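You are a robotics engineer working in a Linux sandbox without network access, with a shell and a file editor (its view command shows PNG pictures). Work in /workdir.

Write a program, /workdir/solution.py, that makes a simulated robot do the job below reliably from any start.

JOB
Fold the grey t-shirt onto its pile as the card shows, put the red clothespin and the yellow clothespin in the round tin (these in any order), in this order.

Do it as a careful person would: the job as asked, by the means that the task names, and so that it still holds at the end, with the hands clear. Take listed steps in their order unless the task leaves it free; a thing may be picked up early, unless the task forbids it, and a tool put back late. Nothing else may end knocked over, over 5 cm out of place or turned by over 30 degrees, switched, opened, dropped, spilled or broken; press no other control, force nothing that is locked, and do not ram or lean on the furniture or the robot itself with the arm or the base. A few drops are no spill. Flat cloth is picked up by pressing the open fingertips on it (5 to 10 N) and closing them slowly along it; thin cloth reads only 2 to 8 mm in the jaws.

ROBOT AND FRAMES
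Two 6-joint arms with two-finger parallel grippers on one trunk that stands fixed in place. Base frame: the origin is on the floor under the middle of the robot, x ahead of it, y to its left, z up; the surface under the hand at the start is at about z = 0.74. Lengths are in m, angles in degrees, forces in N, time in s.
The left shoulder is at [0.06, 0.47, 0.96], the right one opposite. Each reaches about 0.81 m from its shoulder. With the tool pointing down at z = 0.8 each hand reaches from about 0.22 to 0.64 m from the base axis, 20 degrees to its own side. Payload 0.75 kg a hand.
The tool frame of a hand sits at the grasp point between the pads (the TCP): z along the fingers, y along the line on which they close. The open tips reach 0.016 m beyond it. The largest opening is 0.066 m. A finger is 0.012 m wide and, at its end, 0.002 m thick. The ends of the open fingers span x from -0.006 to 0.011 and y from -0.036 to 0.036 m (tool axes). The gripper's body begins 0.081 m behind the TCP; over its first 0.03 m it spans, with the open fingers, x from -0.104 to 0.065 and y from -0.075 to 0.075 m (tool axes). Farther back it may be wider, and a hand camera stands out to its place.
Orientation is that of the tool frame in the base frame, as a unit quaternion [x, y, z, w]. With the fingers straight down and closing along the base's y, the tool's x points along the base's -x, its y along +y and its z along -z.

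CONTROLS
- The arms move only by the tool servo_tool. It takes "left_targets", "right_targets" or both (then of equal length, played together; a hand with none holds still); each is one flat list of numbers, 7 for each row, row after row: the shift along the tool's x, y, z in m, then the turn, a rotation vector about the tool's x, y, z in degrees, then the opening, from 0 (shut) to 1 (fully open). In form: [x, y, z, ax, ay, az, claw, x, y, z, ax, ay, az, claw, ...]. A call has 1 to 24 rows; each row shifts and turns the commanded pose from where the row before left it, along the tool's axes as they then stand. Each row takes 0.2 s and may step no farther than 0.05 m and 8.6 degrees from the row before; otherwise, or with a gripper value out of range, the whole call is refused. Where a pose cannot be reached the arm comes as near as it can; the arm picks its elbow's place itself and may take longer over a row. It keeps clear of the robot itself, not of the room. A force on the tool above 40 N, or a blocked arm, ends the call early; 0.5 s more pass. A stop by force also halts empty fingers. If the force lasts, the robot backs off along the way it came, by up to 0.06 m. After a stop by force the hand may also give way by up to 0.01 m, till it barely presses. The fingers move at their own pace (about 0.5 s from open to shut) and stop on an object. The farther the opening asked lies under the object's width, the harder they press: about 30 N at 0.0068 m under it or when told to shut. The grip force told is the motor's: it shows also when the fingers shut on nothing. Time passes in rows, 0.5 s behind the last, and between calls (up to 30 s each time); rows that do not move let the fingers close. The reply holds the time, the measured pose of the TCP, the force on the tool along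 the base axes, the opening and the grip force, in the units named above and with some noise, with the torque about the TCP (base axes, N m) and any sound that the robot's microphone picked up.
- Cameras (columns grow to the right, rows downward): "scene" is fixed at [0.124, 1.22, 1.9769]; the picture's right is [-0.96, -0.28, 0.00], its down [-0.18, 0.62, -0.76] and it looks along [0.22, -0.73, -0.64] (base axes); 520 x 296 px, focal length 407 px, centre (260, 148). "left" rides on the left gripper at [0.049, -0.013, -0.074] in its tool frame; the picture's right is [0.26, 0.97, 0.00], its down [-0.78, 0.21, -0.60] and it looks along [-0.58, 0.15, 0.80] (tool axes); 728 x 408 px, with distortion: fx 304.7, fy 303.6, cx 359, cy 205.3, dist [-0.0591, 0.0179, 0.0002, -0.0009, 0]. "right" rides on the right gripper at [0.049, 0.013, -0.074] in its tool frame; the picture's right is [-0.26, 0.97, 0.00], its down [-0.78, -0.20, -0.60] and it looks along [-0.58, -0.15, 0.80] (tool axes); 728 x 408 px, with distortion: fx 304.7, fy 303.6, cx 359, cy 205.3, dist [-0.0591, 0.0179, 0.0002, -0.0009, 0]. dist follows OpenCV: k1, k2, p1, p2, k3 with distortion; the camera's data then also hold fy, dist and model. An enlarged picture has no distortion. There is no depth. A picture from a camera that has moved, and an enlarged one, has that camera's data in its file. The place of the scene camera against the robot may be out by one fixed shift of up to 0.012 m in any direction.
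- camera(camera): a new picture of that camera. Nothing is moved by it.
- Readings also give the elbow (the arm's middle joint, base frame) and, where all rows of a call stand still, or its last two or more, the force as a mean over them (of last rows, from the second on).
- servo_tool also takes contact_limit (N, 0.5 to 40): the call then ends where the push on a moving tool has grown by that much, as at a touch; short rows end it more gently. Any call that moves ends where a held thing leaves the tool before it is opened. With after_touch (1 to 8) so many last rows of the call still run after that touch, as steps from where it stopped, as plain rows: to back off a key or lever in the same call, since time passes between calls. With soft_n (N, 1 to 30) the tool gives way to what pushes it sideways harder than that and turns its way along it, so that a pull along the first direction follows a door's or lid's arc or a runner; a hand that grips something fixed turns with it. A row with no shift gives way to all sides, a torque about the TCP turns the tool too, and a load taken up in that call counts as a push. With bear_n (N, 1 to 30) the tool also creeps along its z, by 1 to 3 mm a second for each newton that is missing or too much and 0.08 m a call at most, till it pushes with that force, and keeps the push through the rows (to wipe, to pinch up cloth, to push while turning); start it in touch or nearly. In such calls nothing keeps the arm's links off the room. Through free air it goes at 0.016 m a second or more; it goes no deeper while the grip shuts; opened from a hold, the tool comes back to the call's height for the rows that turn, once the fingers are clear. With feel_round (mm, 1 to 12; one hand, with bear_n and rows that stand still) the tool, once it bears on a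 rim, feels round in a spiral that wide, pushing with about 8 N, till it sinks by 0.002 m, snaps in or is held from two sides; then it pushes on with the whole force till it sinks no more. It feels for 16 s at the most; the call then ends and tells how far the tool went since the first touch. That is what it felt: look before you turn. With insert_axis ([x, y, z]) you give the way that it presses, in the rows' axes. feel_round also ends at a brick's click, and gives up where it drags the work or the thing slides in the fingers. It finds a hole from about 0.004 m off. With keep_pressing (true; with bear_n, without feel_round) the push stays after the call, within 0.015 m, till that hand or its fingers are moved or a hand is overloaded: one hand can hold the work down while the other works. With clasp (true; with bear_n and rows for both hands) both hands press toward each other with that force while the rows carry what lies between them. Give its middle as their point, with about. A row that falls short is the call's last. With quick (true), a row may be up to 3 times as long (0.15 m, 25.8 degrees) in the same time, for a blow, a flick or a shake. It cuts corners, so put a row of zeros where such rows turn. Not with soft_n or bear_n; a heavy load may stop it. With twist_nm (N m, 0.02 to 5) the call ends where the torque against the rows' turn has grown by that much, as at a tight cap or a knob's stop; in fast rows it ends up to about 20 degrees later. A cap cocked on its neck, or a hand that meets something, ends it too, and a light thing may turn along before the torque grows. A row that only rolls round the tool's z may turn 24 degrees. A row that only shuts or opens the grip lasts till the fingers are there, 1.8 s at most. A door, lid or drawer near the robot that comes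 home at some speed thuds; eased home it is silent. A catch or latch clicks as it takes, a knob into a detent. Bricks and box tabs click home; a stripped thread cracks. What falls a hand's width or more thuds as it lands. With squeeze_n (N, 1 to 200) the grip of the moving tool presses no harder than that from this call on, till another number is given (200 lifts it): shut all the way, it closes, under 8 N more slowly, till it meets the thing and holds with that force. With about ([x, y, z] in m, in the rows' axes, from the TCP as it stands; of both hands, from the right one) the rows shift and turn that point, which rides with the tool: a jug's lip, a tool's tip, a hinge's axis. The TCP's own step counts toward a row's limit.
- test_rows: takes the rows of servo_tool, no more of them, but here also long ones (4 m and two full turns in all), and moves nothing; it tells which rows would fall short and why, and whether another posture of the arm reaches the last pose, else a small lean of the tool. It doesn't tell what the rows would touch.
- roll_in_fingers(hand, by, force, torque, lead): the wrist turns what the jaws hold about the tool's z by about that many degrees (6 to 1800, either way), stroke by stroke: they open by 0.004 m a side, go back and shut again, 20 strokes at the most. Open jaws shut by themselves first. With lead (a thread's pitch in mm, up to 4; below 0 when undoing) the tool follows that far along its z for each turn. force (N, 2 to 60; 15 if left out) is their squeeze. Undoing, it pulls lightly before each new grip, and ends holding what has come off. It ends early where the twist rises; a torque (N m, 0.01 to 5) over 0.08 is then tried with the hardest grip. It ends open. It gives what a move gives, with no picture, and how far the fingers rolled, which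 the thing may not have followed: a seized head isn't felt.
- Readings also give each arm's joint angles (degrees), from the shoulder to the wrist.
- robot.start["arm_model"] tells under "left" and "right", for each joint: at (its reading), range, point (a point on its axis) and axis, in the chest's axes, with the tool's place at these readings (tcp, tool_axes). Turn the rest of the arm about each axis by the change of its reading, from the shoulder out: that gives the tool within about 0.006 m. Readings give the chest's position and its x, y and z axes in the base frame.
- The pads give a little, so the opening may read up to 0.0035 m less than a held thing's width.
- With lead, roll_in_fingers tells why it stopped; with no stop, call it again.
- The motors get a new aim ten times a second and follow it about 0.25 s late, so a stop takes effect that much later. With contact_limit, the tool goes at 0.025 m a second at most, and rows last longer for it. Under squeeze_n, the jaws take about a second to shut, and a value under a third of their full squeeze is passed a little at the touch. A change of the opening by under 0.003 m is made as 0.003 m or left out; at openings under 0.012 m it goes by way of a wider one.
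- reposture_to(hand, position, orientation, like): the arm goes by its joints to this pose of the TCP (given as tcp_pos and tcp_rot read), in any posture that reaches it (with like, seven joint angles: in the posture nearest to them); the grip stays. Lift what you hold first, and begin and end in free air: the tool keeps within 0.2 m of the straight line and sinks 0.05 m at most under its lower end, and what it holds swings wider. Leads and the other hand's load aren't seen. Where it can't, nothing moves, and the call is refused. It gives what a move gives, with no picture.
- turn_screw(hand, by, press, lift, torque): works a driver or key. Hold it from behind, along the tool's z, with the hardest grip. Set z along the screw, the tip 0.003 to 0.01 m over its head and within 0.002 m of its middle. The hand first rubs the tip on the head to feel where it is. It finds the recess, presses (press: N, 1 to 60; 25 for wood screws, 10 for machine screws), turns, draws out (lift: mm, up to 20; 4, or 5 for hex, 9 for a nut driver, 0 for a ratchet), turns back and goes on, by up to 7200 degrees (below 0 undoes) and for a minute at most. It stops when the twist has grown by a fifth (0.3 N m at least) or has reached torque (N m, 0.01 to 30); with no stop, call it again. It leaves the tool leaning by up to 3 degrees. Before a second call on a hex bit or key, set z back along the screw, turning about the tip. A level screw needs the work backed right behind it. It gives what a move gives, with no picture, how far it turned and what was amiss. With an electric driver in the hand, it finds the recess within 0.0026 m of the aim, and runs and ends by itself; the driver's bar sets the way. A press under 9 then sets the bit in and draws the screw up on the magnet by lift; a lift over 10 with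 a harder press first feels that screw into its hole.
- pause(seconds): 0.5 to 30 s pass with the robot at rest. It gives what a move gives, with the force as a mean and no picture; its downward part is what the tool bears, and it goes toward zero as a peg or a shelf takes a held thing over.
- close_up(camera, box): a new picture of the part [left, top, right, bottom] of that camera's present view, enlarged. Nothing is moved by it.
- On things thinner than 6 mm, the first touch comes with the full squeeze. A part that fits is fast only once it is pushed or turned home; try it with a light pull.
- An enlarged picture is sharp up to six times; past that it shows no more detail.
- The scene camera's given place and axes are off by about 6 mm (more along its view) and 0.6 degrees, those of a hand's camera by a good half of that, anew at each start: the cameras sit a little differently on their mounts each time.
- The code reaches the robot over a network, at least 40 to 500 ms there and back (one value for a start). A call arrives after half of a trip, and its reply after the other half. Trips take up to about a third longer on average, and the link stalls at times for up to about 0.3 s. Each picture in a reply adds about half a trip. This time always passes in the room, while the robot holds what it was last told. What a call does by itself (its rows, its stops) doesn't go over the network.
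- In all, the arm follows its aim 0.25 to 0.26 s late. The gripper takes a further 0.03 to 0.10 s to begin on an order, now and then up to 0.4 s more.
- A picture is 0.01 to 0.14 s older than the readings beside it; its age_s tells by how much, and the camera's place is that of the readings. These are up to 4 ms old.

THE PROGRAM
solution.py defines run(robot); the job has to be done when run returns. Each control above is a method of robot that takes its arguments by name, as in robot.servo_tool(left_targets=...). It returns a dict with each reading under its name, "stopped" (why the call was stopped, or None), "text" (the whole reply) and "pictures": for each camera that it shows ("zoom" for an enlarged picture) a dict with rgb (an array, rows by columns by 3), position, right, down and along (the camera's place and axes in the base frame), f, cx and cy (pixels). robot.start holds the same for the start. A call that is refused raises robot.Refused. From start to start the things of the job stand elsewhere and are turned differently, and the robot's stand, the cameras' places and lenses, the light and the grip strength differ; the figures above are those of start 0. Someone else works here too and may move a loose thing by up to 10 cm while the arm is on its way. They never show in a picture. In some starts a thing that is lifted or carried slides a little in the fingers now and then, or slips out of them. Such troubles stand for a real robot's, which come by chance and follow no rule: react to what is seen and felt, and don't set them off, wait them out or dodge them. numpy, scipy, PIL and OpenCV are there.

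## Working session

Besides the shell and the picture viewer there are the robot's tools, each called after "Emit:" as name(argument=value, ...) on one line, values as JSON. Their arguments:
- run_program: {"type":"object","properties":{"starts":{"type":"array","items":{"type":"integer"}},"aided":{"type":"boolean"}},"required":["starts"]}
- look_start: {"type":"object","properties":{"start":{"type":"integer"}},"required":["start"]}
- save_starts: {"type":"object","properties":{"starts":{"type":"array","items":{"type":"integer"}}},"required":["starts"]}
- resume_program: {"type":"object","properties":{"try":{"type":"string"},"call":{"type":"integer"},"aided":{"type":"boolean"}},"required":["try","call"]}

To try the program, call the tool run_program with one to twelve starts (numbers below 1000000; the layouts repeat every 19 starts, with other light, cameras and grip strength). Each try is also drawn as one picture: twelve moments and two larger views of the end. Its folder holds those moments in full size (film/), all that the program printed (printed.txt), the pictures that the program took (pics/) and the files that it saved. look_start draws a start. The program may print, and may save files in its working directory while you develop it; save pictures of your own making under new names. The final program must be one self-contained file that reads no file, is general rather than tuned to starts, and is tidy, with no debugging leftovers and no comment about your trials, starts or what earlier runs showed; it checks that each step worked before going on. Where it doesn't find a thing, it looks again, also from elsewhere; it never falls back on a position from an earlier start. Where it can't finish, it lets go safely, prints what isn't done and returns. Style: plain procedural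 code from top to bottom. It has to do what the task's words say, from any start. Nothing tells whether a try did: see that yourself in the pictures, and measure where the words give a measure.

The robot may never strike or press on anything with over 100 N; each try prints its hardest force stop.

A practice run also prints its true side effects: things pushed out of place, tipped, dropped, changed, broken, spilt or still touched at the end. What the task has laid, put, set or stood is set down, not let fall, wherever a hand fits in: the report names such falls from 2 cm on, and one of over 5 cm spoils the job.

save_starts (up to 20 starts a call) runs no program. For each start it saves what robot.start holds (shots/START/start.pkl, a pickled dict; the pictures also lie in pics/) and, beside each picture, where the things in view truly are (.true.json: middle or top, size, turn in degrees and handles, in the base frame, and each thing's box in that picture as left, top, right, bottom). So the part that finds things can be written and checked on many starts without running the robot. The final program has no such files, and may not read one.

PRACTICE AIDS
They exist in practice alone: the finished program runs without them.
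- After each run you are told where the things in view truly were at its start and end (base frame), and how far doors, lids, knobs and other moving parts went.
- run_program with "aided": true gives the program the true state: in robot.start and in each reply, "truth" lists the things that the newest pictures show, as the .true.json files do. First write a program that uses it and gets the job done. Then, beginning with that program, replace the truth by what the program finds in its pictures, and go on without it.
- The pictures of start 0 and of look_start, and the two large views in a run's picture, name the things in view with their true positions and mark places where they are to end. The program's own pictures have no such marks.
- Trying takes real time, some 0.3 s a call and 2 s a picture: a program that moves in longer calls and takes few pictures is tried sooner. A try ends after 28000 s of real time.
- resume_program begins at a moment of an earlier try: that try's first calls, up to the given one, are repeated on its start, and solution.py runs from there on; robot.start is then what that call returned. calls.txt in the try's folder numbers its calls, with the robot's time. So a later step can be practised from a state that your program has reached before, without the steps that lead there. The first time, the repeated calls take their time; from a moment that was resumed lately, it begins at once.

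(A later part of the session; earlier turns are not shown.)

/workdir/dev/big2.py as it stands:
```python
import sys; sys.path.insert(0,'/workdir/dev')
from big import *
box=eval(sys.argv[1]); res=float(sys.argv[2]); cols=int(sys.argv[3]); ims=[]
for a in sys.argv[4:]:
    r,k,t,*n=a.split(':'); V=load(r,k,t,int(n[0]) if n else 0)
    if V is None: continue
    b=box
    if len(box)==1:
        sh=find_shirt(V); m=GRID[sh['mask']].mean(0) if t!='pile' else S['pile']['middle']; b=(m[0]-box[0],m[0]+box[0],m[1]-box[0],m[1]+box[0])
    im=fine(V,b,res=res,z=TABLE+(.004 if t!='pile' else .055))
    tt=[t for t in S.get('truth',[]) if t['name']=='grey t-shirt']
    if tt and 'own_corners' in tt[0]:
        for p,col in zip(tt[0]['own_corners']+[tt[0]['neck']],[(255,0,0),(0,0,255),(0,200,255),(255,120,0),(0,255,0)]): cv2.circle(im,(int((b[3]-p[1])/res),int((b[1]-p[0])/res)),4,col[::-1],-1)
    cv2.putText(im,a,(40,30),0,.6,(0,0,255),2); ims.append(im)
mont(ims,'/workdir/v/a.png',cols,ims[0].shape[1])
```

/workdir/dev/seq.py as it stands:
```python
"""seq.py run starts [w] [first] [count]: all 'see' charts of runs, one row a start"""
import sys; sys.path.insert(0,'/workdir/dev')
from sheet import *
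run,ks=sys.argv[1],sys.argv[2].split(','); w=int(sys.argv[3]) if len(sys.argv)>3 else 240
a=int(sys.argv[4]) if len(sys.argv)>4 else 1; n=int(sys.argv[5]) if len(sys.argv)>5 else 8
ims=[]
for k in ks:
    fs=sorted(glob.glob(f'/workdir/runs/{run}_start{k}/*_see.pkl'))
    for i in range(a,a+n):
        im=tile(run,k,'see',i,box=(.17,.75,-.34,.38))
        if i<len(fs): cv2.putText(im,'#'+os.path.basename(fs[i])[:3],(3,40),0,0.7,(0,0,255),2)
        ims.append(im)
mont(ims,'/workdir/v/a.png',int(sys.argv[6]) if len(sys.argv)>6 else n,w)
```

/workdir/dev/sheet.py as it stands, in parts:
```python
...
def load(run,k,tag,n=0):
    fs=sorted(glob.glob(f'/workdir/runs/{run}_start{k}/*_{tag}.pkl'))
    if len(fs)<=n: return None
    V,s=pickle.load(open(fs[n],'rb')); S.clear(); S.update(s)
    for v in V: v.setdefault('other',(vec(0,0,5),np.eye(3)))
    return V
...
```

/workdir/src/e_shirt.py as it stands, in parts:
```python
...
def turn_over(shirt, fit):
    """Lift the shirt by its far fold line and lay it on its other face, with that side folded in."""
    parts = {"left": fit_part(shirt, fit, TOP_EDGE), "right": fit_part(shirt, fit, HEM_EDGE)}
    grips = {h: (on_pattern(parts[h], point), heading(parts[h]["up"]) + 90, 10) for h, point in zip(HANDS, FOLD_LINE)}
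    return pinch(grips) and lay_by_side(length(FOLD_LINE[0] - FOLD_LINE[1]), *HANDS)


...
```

View /workdir/v/b.png

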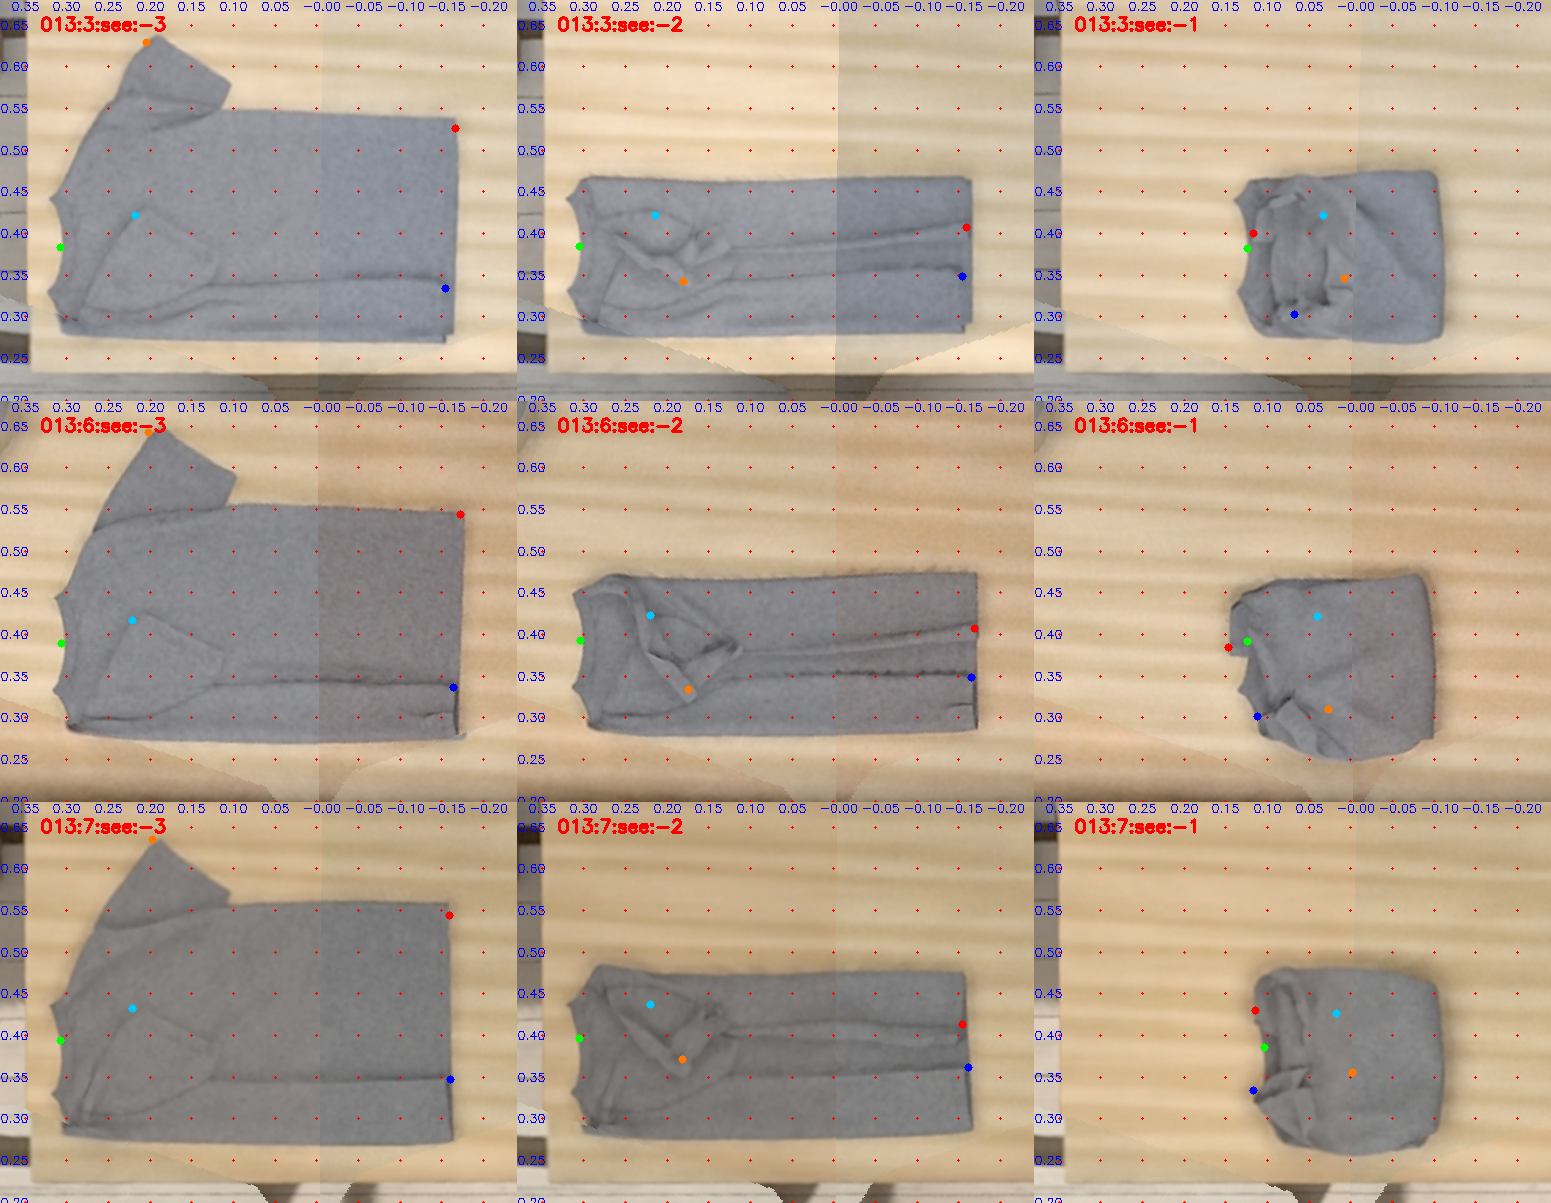

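View /workdir/v/a.png

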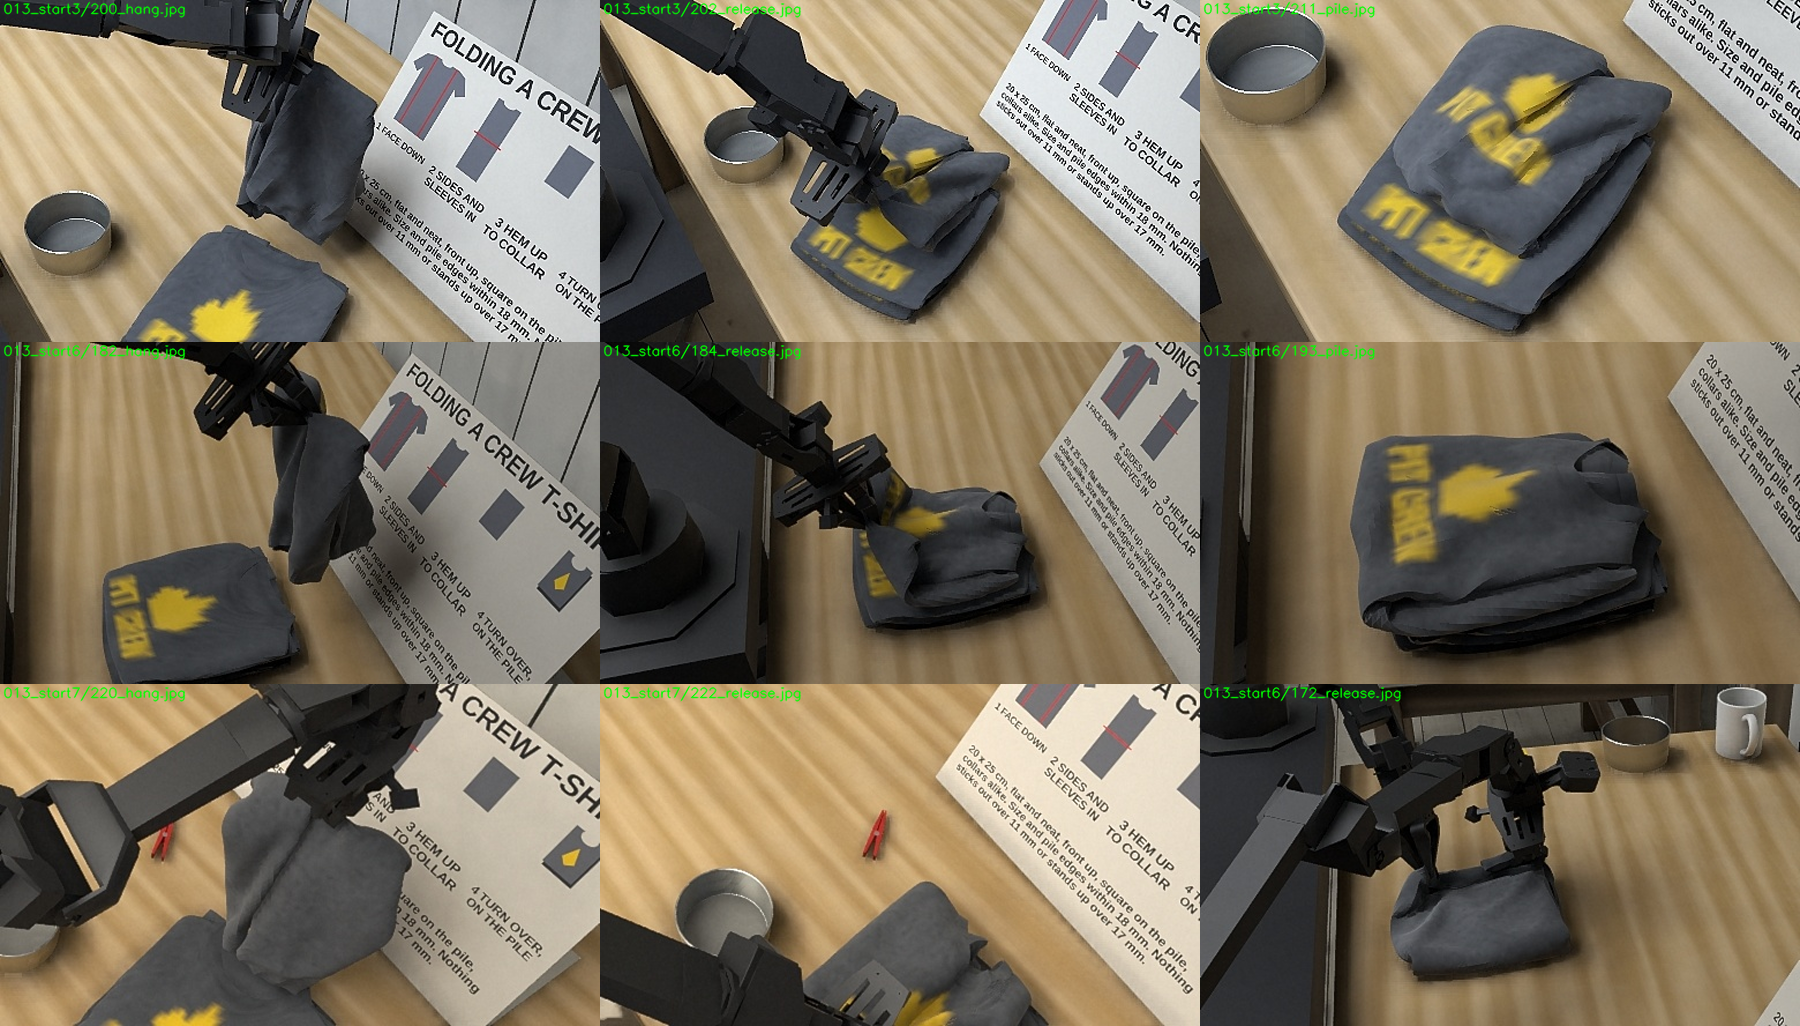

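```bash
cd /workdir; python dev/big2.py "(0.19,)" 0.0006 2 013:6:pile 013:3:pile; cp v/a.png v/b.png; ls runs/013_start7/film runs/013_start6/film; grep ' pile {' runs/013_start6/notes.txt; python - <<'EOF'
import json
for t in json.load(open('/workdir/shots/6/pics/000_scene.true.json'))['things']: print(t)
EOF
```

```text
runs/013_start6/film:
00_0s.png
01_25s.png
02_54s.png
03_72s.png
04_98s.png
05_136s.png
06_177s.png
07_226s.png
08_289s.png
09_341s.png
10_433s.png
11_531s.png

runs/013_start7/film:
00_0s.png
01_23s.png
02_54s.png
03_78s.png
04_109s.png
05_141s.png
06_168s.png
07_218s.png
08_283s.png
09_356s.png
10_449s.png
11_541s.png
#192 t=459 real=4085 pile {'centre': [0.389, -0.458, 0.797], 'corners': [[0.502, -0.544, 0.795], [0.531, -0.408, 0.782], [0.297, -0.353, 0.798], [0.281, -0.545, 0.795]], 'top_z': 0.828, 'own_corners': [[0.512, -0.46, 0.799], [0.502, -0.535, 0.791], [0.432, -0.412, 0.804], [0.404, -0.504, 0.796]], 'lies_open': 0.25, 'neck': [0.517, -0.459, 0.801]}
{'name': 'grey t-shirt', 'centre': [0.471, -0.2, 0.766], 'corners': [[0.492, -0.333, 0.77], [0.582, -0.154, 0.743], [0.443, -0.054, 0.748], [0.351, -0.246, 0.745]], 'top_z': 0.82, 'own_corners': [[0.419, -0.229, 0.746], [0.441, -0.18, 0.742], [0.485, -0.233, 0.741], [0.455, -0.055, 0.747]], 'lies_open': 0.2, 'neck': [0.508, -0.158, 0.742], 'box': [213, 137, 280, 191]}
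{'name': 'red clothespin', 'centre': [0.265, 0.316, 0.745], 'size': [0.072, 0.017, 0.011], 'yaw': -11.0, 'tilt': 0, 'foot_top_z': [0.74, 0.751], 'box': [171, 96, 188, 100]}
{'name': 'tin', 'top': [0.456, 0.117, 0.744], 'size': [0.074, 0.074], 'yaw': -61.0}
{'name': 'yellow clothespin', 'centre': [0.334, 0.075, 0.745], 'size': [0.072, 0.017, 0.011], 'yaw': 91.0, 'tilt': 0, 'foot_top_z': [0.74, 0.751], 'box': [198, 120, 203, 133]}
{'name': 'round tin', 'centre': [0.456, 0.117, 0.765], 'size': [0.112, 0.109, 0.05], 'yaw': -61.0, 'tilt': 0, 'foot_top_z': [0.74, 0.79], 'box': [215, 100, 243, 125]}
{'name': 'folded grey t-shirt', 'centre': [0.419, -0.459, 0.771], 'size': [0.215, 0.244, 0.021], 'yaw': -86.0, 'tilt': 0, 'foot_top_z': [0.761, 0.781], 'box': [200, 193, 297, 265]}
{'name': 'folded grey t-shirt', 'centre': [0.418, -0.453, 0.75], 'size': [0.215, 0.244, 0.021], 'yaw': -89.0, 'tilt': 0, 'foot_top_z': [0.738, 0.762], 'box': [200, 215, 293, 268]}
```

View /workdir/v/b.png

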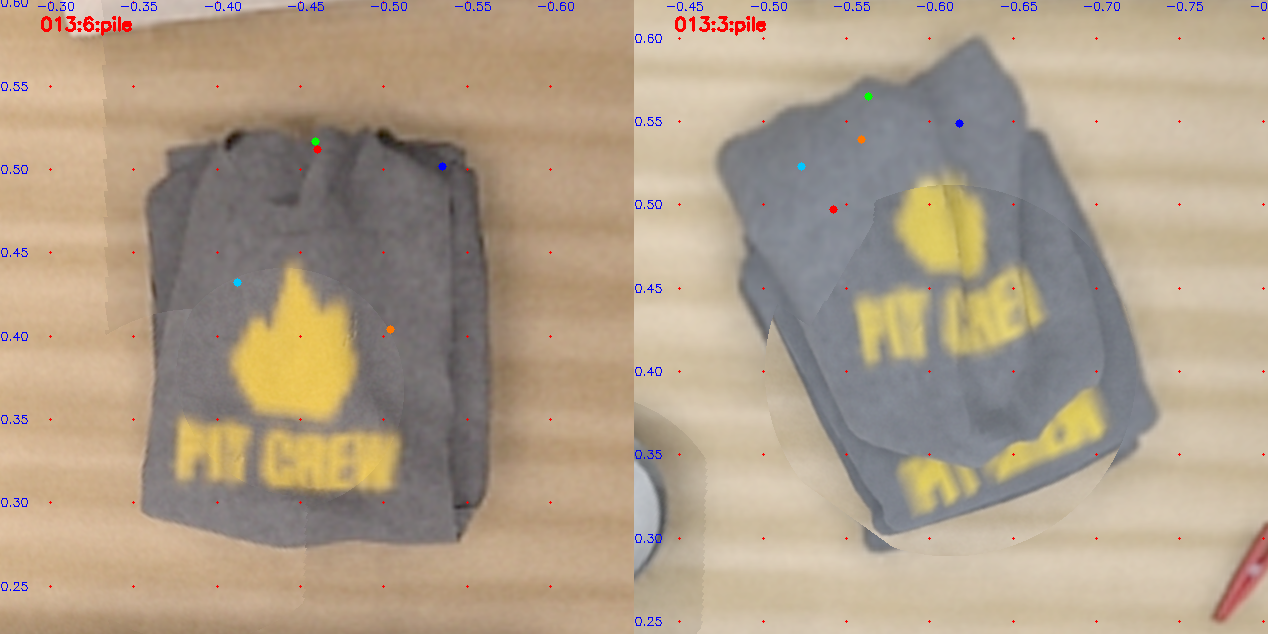

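View /workdir/runs/013_start7/film.png

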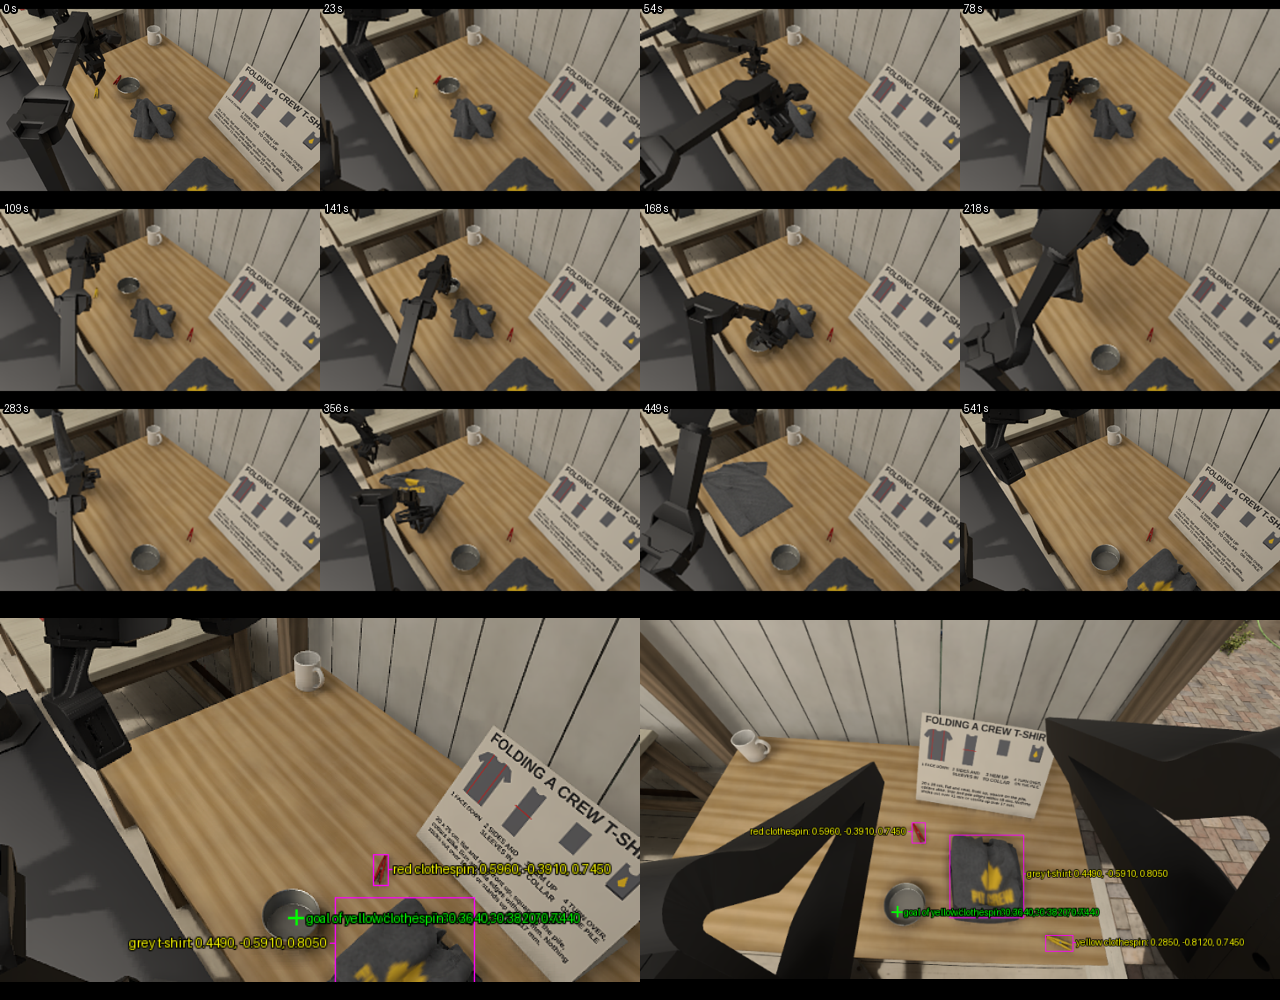

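```bash
cd /workdir
for k in 0 1 2 3 4 6 7 8 11 14 15 18; do echo == $k; awk '/> take_from_heap/{f=1} f' runs/013_start$k/notes.txt | awk '{print} /< take_tail/{exit}' | grep -E 'pinch|STOP|< take_tail' | cut -c1-200; done; python dev/big2.py "(0.25,0.75,-0.36,0.22)" 0.0012 4 $(for k in 0 4 11 6 1 3 8 18; do echo 013:$k:see:2; done)
```

```text
== 0
#68 t=111 real=369 pinch (0.6, 6.0, 0.0) real 186 [('left', array([0.5535, 0.0886]), 12, 'lean', 14, 'op', 0.0038, 30.0, 'tips', array([0.5499, 0.0875, 0.7632]))]
#75 t=128 real=538 pinch (0.6, 6.0, 0.0) real 83 [('left', array([0.463 , 0.2164]), 137, 'lean', 2, 'op', 0.0032, 30.1, 'tips', array([0.4568, 0.2187, 0.7567]))]
#80 t=138 real=743 pinch (0.6, 6.0, 0.0) real 0 [('right', array([0.4057, 0.1713]), 0, 'lean', 48, 'op', 0.0661, 0.1, 'tips', array([ 0.2329, -0.211 ,  1.3571]))]
#80 t=138 real=743 pinch (0.75, 8.0, 0.0) real 0 [('right', array([0.4057, 0.1713]), 0, 'lean', 48, 'op', 0.0661, 0.1, 'tips', array([ 0.2329, -0.211 ,  1.3571]))]
#80 t=138 real=743 < take_tail None
== 1
#81 t=146 real=449 pinch (0.6, 6.0, 0.0) real 223 [('right', array([ 0.5044, -0.1417]), 171, 'lean', 2, 'op', 0.0031, 33.0, 'tips', array([ 0.499 , -0.144 ,  0.7575]))]
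#89 t=165 real=621 pinch (0.6, 6.0, 0.0) real 89 [('left', array([0.4499, 0.0096]), -9, 'lean', 9, 'op', 0.0026, 32.8, 'tips', array([0.4473, 0.0095, 0.7658]))]
#97 t=184 real=910 pinch (0.6, 6.0, 0.0) real 92 [('right', array([0.4089, 0.0998]), 158, 'lean', 23, 'op', 0.0034, 32.9, 'tips', array([0.407 , 0.097 , 0.7623]))]
#97 t=184 real=910 < take_tail 0.44753169356178274
== 2
#89 t=164 real=347 pinch (0.6, 6.0, 0.0) real 83 [('right', array([ 0.5324, -0.1558]), 154, 'lean', 1, 'op', 0.0036, 22.9, 'tips', array([ 0.5321, -0.1546,  0.7634]))]
#96 t=183 real=520 pinch (0.6, 6.0, 0.0) real 76 [('left', array([0.4529, 0.0085]), -4, 'lean', 9, 'op', 0.0032, 22.9, 'tips', array([0.4522, 0.0056, 0.7691]))]
#104 t=208 real=898 pinch (0.6, 6.0, 0.0) real 165 [('right', array([0.3843, 0.1296]), 159, 'lean', 28, 'op', 0.0029, 23.1, 'tips', array([0.3817, 0.1251, 0.7563]))]
#104 t=208 real=898 < take_tail 0.42463673096853893
== 3
#79 t=140 real=333 pinch (0.6, 6.0, 0.0) real 94 [('right', array([ 0.5911, -0.2241]), 156, 'lean', 1, 'op', 0.0035, 22.9, 'tips', array([ 0.5883, -0.2261,  0.7614]))]
#87 t=161 real=539 pinch (0.6, 6.0, 0.0) real 91 [('left', array([0.4581, 0.0221]), -10, 'lean', 6, 'op', 0.003, 22.1, 'tips', array([0.454 , 0.0227, 0.7638]))]
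#95 t=181 real=862 pinch (0.6, 6.0, 0.0) real 116 [('right', array([0.3721, 0.1291]), 164, 'lean', 26, 'op', 0.003, 22.8, 'tips', array([0.3701, 0.1249, 0.7546]))]
#95 t=181 real=862 < take_tail 0.4271149671724344
== 4
#80 t=160 real=521 pinch (0.6, 6.0, 0.0) real 255 [('right', array([ 0.537 , -0.2074]), 167, 'lean', 2, 'op', 0.0044, 4.2, 'tips', array([ 0.5324, -0.2098,  0.7562]))]
#87 t=180 real=695 pinch (0.6, 6.0, 0.0) real 70 [('left', array([0.4586, 0.0111]), -6, 'lean', 9, 'op', 0.0031, 33.0, 'tips', array([0.4549, 0.0125, 0.7663]))]
#92 t=190 real=844 < take_tail None
== 6
#68 t=117 real=387 pinch (0.6, 6.0, 0.0) real 201 [('right', array([ 0.4512, -0.0818]), 173, 'lean', 2, 'op', 0.0043, 3.8, 'tips', array([ 0.4479, -0.0843,  0.7565]))]
#75 t=136 real=561 pinch (0.6, 6.0, 0.0) real 92 [('left', array([0.451 , 0.0124]), -3, 'lean', 5, 'op', 0.0031, 25.1, 'tips', array([0.4469, 0.0144, 0.7601]))]
#83 t=156 real=855 pinch (0.6, 6.0, 0.0) real 103 [('right', array([0.3764, 0.117 ]), 163, 'lean', 23, 'op', 0.0023, 24.7, 'tips', array([0.3745, 0.1155, 0.7621]))]
#83 t=156 real=855 < take_tail 0.4339696046733961
== 7
#101 t=194 real=559 pinch (0.6, 6.0, 0.0) real 250 [('right', array([ 0.5217, -0.1051]), 163, 'lean', 3, 'op', 0.0038, 7.8, 'tips', array([ 0.5193, -0.1046,  0.7639]))]
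#109 t=214 real=732 pinch (0.6, 6.0, 0.0) real 72 [('left', array([0.4528, 0.0189]), -15, 'lean', 6, 'op', 0.0031, 32.7, 'tips', array([0.4497, 0.0191, 0.7663]))]
#117 t=238 real=1005 pinch (0.6, 6.0, 0.0) real 124 [('right', array([0.3932, 0.1118]), 172, 'lean', 26, 'op', 0.0027, 32.5, 'tips', array([0.3917, 0.1109, 0.7636]))]
#117 t=238 real=1005 < take_tail 0.4405171683993244
== 8
#74 t=139 real=326 pinch (0.6, 6.0, 0.0) real 105 [('right', array([ 0.4144, -0.1037]), 170, 'lean', 2, 'op', 0.0032, 31.7, 'tips', array([ 0.4101, -0.1071,  0.7566]))]
#81 t=162 real=556 pinch (0.6, 6.0, 0.0) real 146 [('left', array([ 0.4428, -0.0074]), 5, 'lean', 9, 'op', 0.0038, 4.8, 'tips', array([ 0.4406, -0.0081,  0.7661]))]
#89 t=186 real=863 pinch (0.6, 6.0, 0.0) real 128 [('right', array([0.369 , 0.1221]), 156, 'lean', 23, 'op', 0.0032, 4.2, 'tips', array([0.3697, 0.1176, 0.7629]))]
#89 t=186 real=863 < take_tail 0.4308923350098274
== 11
#70 t=135 real=460 pinch (0.6, 6.0, 0.0) real 252 [('right', array([ 0.6053, -0.146 ]), 158, 'lean', 18, 'op', 0.0035, 32.9, 'tips', array([ 0.6056, -0.1446,  0.7675]))]
#78 t=154 real=627 pinch (0.6, 6.0, 0.0) real 65 [('left', array([0.474 , 0.0372]), -12, 'lean', 6, 'op', 0.0029, 33.0, 'tips', array([0.4729, 0.0362, 0.7704]))]
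#83 t=165 real=785 pinch (0.6, 6.0, 0.0) real 0 [('right', array([0.3932, 0.154 ]), 158, 'lean', 47, 'op', 0.066, 0.2, 'tips', array([ 0.2332, -0.2136,  1.357 ]))]
#83 t=165 real=785 pinch (0.75, 8.0, 0.0) real 0 [('right', array([0.3932, 0.154 ]), 158, 'lean', 47, 'op', 0.066, 0.2, 'tips', array([ 0.2332, -0.2136,  1.357 ]))]
#83 t=165 real=785 < take_tail None
== 14
#80 t=144 real=341 pinch (0.6, 6.0, 0.0) real 109 [('right', array([ 0.4663, -0.1139]), 175, 'lean', 2, 'op', 0.0034, 23.3, 'tips', array([ 0.4623, -0.1171,  0.7585]))]
#87 t=162 real=501 pinch (0.6, 6.0, 0.0) real 78 [('left', array([0.4526, 0.0071]), -6, 'lean', 9, 'op', 0.0031, 22.9, 'tips', array([0.45  , 0.0038, 0.7682]))]
#95 t=187 real=1010 pinch (0.6, 6.0, 0.0) real 302 [('right', array([0.3802, 0.1111]), 164, 'lean', 23, 'op', 0.0034, 22.9, 'tips', array([0.3784, 0.1069, 0.7608]))]
#95 t=187 real=1010 < take_tail 0.4396813702444301
== 15
#69 t=132 real=388 pinch (0.6, 6.0, 0.0) real 181 [('left', array([ 0.4323, -0.0319]), 16, 'lean', 11, 'op', 0.0031, 18.6, 'tips', array([ 0.431 , -0.0308,  0.7691]))]
#77 t=160 real=684 pinch (0.6, 6.0, 0.0) real 178 [('left', array([0.4526, 0.095 ]), -36, 'lean', 2, 'op', 0.0037, 20.4, 'tips', array([0.4497, 0.1   , 0.7566]))]
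#85 t=186 real=1059 pinch (0.6, 6.0, 0.0) real 157 [('right', array([0.4025, 0.1039]), 154, 'lean', 23, 'op', 0.0028, 21.7, 'tips', array([0.4019, 0.1   , 0.7673]))]
#85 t=186 real=1059 < take_tail 0.4446017079979102
== 18
#68 t=123 real=319 pinch (0.6, 6.0, 0.0) real 134 [('left', array([ 0.4679, -0.0179]), 25, 'lean', 15, 'op', 0.0032, 32.9, 'tips', array([ 0.4658, -0.0157,  0.7649]))]
#76 t=142 real=456 STOP servo_tool stopped in row 6 (left hand): the held thing left the tool; the commanded pose is now the measured one t: 142.4 left_tcp_pos: [0.4466, 0.1184, 0.7577] left_tcp_rot: 
#77 t=144 real=496 pinch (0.6, 6.0, 0.0) real 83 [('left', array([0.4532, 0.1187]), -34, 'lean', 2, 'op', 0.0025, 33.0, 'tips', array([0.4537, 0.1198, 0.7612]))]
#85 t=166 real=818 pinch (0.6, 6.0, 0.0) real 116 [('right', array([0.3838, 0.1352]), 155, 'lean', 29, 'op', 0.0034, 32.9, 'tips', array([0.3831, 0.1327, 0.7585]))]
#85 t=166 real=818 < take_tail 0.4234409587156633
```

View /workdir/v/a.png

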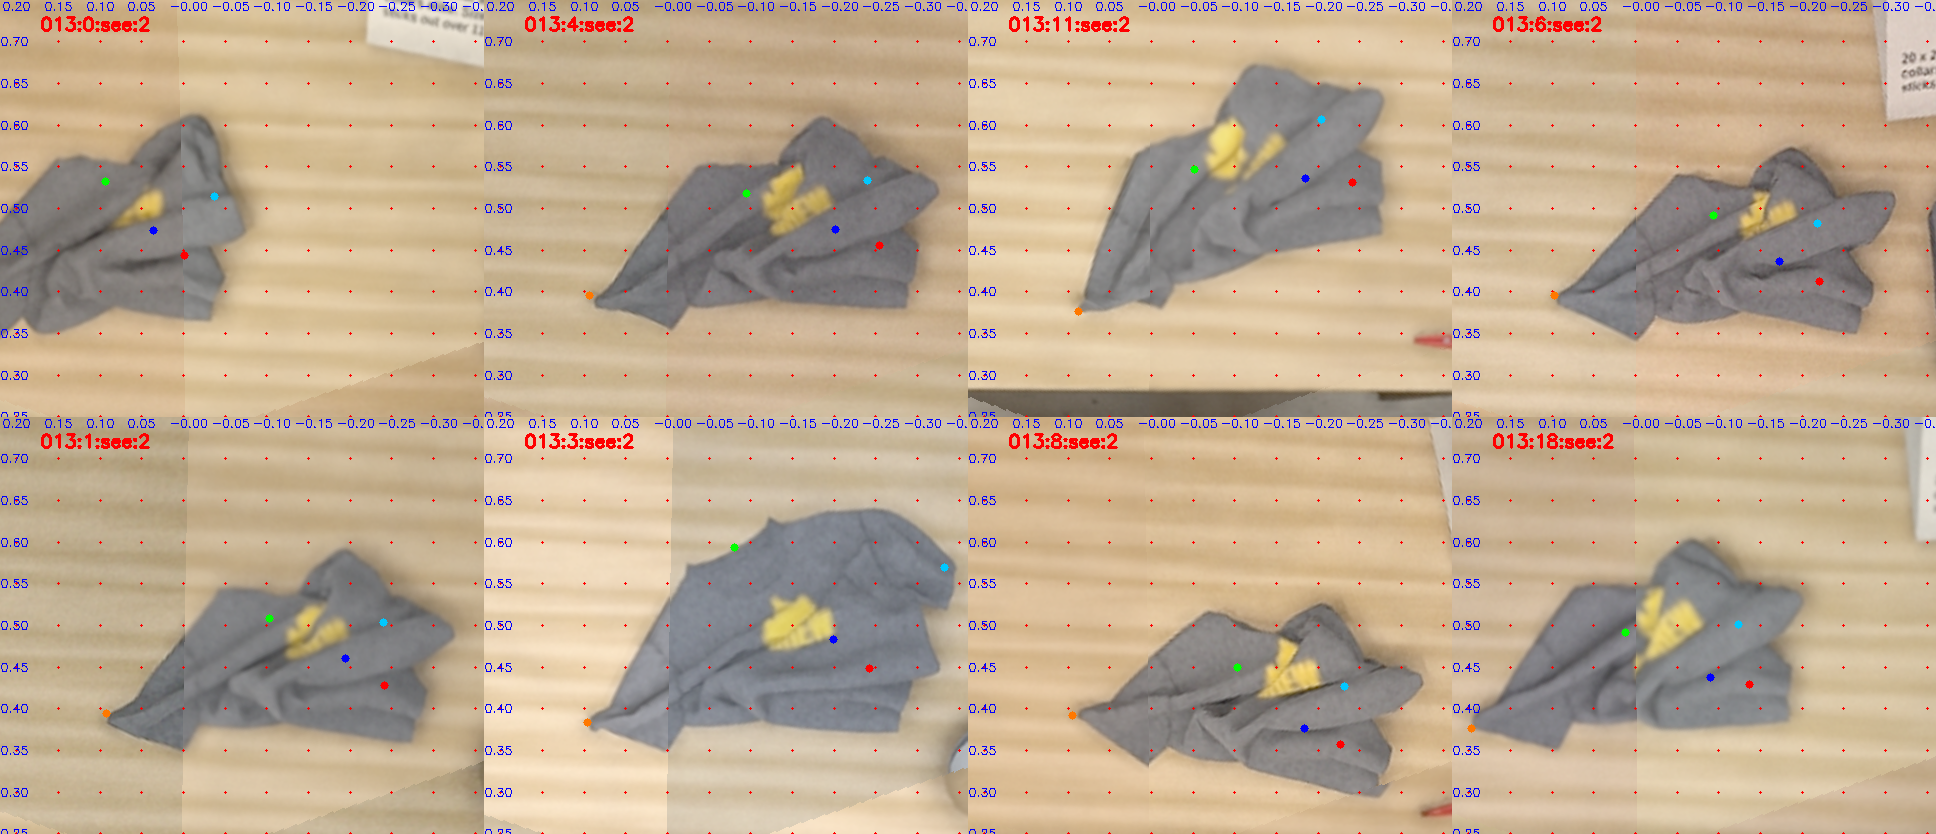

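```bash
cd /workdir; grep -vE ' see \{' runs/013_start4/notes.txt | awk '/^#14[0-9]/{f=1} f' | head -30 | cut -c1-230; for k in 1 4 11 14 15; do echo == $k; grep -E 'STOP' runs/013_start$k/notes.txt | grep -v 'held thing' | cut -c1-330; done; grep -h 'held thing' runs/013_start*/notes.txt | cut -c1-100; python dev/seq.py 013 4,2,3,8,11,14 200 10 7
```

```text
#144 t=346 real=2818 pinch (0.6, 6.0, 0.0) real 156 [('right', array([0.3182, 0.1455]), 152, 'lean', 23, 'op', 0.0058, 6.9, 'tips', array([0.3192, 0.1416, 0.7645]))]
#144 t=346 real=2818 < take_tail 0.42550869753215215
#147 t=354 real=2911 lay (0.42550869753215215, (0.24, 0.31)) True apart 0.422 [(0.002, [3.3, -3.8, 2.9]), (0.0058, [2.3, 2.4, 2.2])]
#151 t=363 real=3000 fit -45 [0.1294 0.1546] gap 0.0068 edge 0.57 print 0.0
#153 t=373 real=3104 pinch (0.6, 6.0, 0.0) real 105 [('left', array([0.5369, 0.0036]), 47, 'lean', 23, 'op', 0.0031, 33.0, 'tips', array([0.5315, 0.0057, 0.7605]))]
#153 t=373 real=3104 right hand in pattern [0.1636 0.382 ]
#154 t=375 real=3125 > take_tail
#159 t=387 real=3265 < take_tail None
#159 t=387 real=3265 < open_out None
#164 t=397 real=3353 fit 70 [ 0.1733 -0.1681] gap 0.0205 edge 0.6 print 0.0
#164 t=397 real=3353 > open_out
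#164 t=397 real=3353 > take_from_heap
#166 t=404 real=3390 STOP servo_tool stopped in row 6 (left hand): the held thing left the tool; the commanded pose is now the measured one t: 404.3 left_tcp_pos: [0.5038, 0.2333, 0.7634] left_tcp_rot: [-0.357, 0.934, -0.022, 0.00
#167 t=406 real=3415 pinch (0.6, 6.0, 0.0) real 62 [('left', array([0.4985, 0.2284]), 135, 'lean', 2, 'op', 0.0031, 32.5, 'tips', array([0.4969, 0.2294, 0.7592]))]
#172 t=413 real=3493 < take_from_heap False
#172 t=413 real=3493 < open_out None
#175 t=415 real=3497 < fold_shirt False
#175 t=415 real=3497 > bring
#183 t=434 real=3523 STOP servo_tool stopped in row 1 (right hand): the force on the tool passed its limit at 40 N (the readings are from after the stop); the commanded pose is now the measured one t: 433.9 left_tcp_pos: [0.2968, 
#186 t=440 real=3532 < bring True
#186 t=440 real=3532 > put_in_tin
#200 t=471 real=3577 > is_in_tin
#203 t=477 real=3586 < is_in_tin True
#203 t=477 real=3586 < put_in_tin True
#203 t=477 real=3586 > put_in_tin
#217 t=508 real=3626 > is_in_tin
#221 t=517 real=3637 < is_in_tin True
#221 t=517 real=3637 < put_in_tin True
== 1
#114 t=232 real=1600 STOP servo_tool stopped in row 4 (right hand): the force on the tool passed its limit at 40 N (the readings are from after the stop); the commanded pose is now the measured one t: 232.2 left_tcp_pos: [0.4029, 0.4032, 1.0514] left_tcp_rot: [0.287, 0.958, 0.013, -0.008] left_force: [3.1, -1.0, 1.9] left_wrist_
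== 4
#183 t=434 real=3523 STOP servo_tool stopped in row 1 (right hand): the force on the tool passed its limit at 40 N (the readings are from after the stop); the commanded pose is now the measured one t: 433.9 left_tcp_pos: [0.2968, 0.4211, 1.0538] left_tcp_rot: [0.035, 0.999, -0.011, 0.002] left_force: [-2.4, 1.7, -2.5] left_wrist
== 11
#84 t=168 real=826 STOP servo_tool None t: 168.4 left_tcp_pos: [0.4452, -0.0016, 1.0389] left_tcp_rot: [0.773, 0.61, -0.031, 0.172] left_force: [10.0, -11.3, 2.4] left_wrist_torque: [0.15, 0.31, -0.07 t_elbow: [0.092, -0.453, 1.2639] left joints allow a turn about the tool's z of: [120.0, -220.0] chest position: [-0.0001, -0.0, 
#120 t=273 real=1983 STOP servo_tool stopped in row 24 (left hand): the force on the tool passed its limit at 42 N (the readings are from after the stop); the commanded pose is now the measured one t: 272.8 left_tcp_pos: [0.427, -0.0225, 1.2794] left_tcp_rot: [-0.284, 0.731, -0.599, 0.162] left_force: [7.7, -13.0, 6.9] left_wris
#122 t=276 real=2049 STOP servo_tool stopped in row 10 (left hand): the force on the tool passed its limit at 41 N (the readings are from after the stop); the commanded pose is now the measured one t: 275.6 left_tcp_pos: [0.4379, 0.0019, 1.0627] left_tcp_rot: [-0.349, 0.91, -0.218, 0.044] left_force: [2.2, -2.4, -3.9] left_wrist
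== 14
#113 t=237 real=1630 STOP servo_tool stopped in row 6 (right hand): the force on the tool passed its limit at 40 N (the readings are from after the stop); the commanded pose is now the measured one t: 236.6 left_tcp_pos: [0.4099, 0.4045, 1.0509] left_tcp_rot: [-0.439, 0.898, 0.008, 0.015] left_force: [-1.9, 0.0, -1.7] left_wrist
== 15
#102 t=238 real=1706 STOP servo_tool stopped in row 5 (right hand): the force on the tool passed its limit at 40 N (the readings are from after the stop); the commanded pose is now the measured one t: 238.5 left_tcp_pos: [0.4027, 0.3864, 1.0541] left_tcp_rot: [0.68, 0.731, -0.034, 0.038] left_force: [1.5, 0.5, 0.2] left_wrist_to
#115 t=234 real=1767 STOP servo_tool stopped in row 7 (left hand): the held thing left the tool; the
#92 t=187 real=928 STOP servo_tool stopped in row 7 (left hand): the held thing left the tool; the c
#204 t=491 real=3937 STOP servo_tool stopped in row 9 (left hand): the held thing left the tool; the
#158 t=364 real=3462 STOP servo_tool stopped in row 9 (left hand): the held thing left the tool; the
#76 t=142 real=456 STOP servo_tool stopped in row 6 (left hand): the held thing left the tool; the c
#116 t=256 real=1798 STOP servo_tool stopped in row 6 (left hand): the held thing left the tool; the
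#130 t=294 real=2264 STOP servo_tool stopped in row 7 (left hand): the held thing left the tool; the
#139 t=313 real=2419 STOP servo_tool stopped in row 5 (left hand): the held thing left the tool; the
#161 t=380 real=3015 STOP servo_tool stopped in row 9 (left hand): the held thing left the tool; the
#164 t=372 real=3128 STOP servo_tool stopped in row 9 (right hand): the held thing left the tool; th
#187 t=432 real=3582 STOP servo_tool stopped in row 8 (right hand): the held thing left the tool; th
#99 t=210 real=976 STOP servo_tool stopped in row 8 (left hand): the held thing left the tool; the c
#166 t=404 real=3390 STOP servo_tool stopped in row 6 (left hand): the held thing left the tool; the
#184 t=428 real=3209 STOP servo_tool stopped in row 9 (left hand): the held thing left the tool; the
#207 t=491 real=3740 STOP servo_tool stopped in row 9 (left hand): the held thing left the tool; the
#127 t=289 real=2081 STOP servo_tool stopped in row 6 (left hand): the held thing left the tool; the
#149 t=350 real=2717 STOP servo_tool stopped in row 5 (left hand): the held thing left the tool; the
#184 t=445 real=3593 STOP servo_tool stopped in row 8 (left hand): the held thing left the tool; the
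#192 t=462 real=3675 STOP servo_tool stopped in row 6 (left hand): the held thing left the tool; the
#209 t=504 real=4348 STOP servo_tool stopped in row 7 (left hand): the held thing left the tool; the
```

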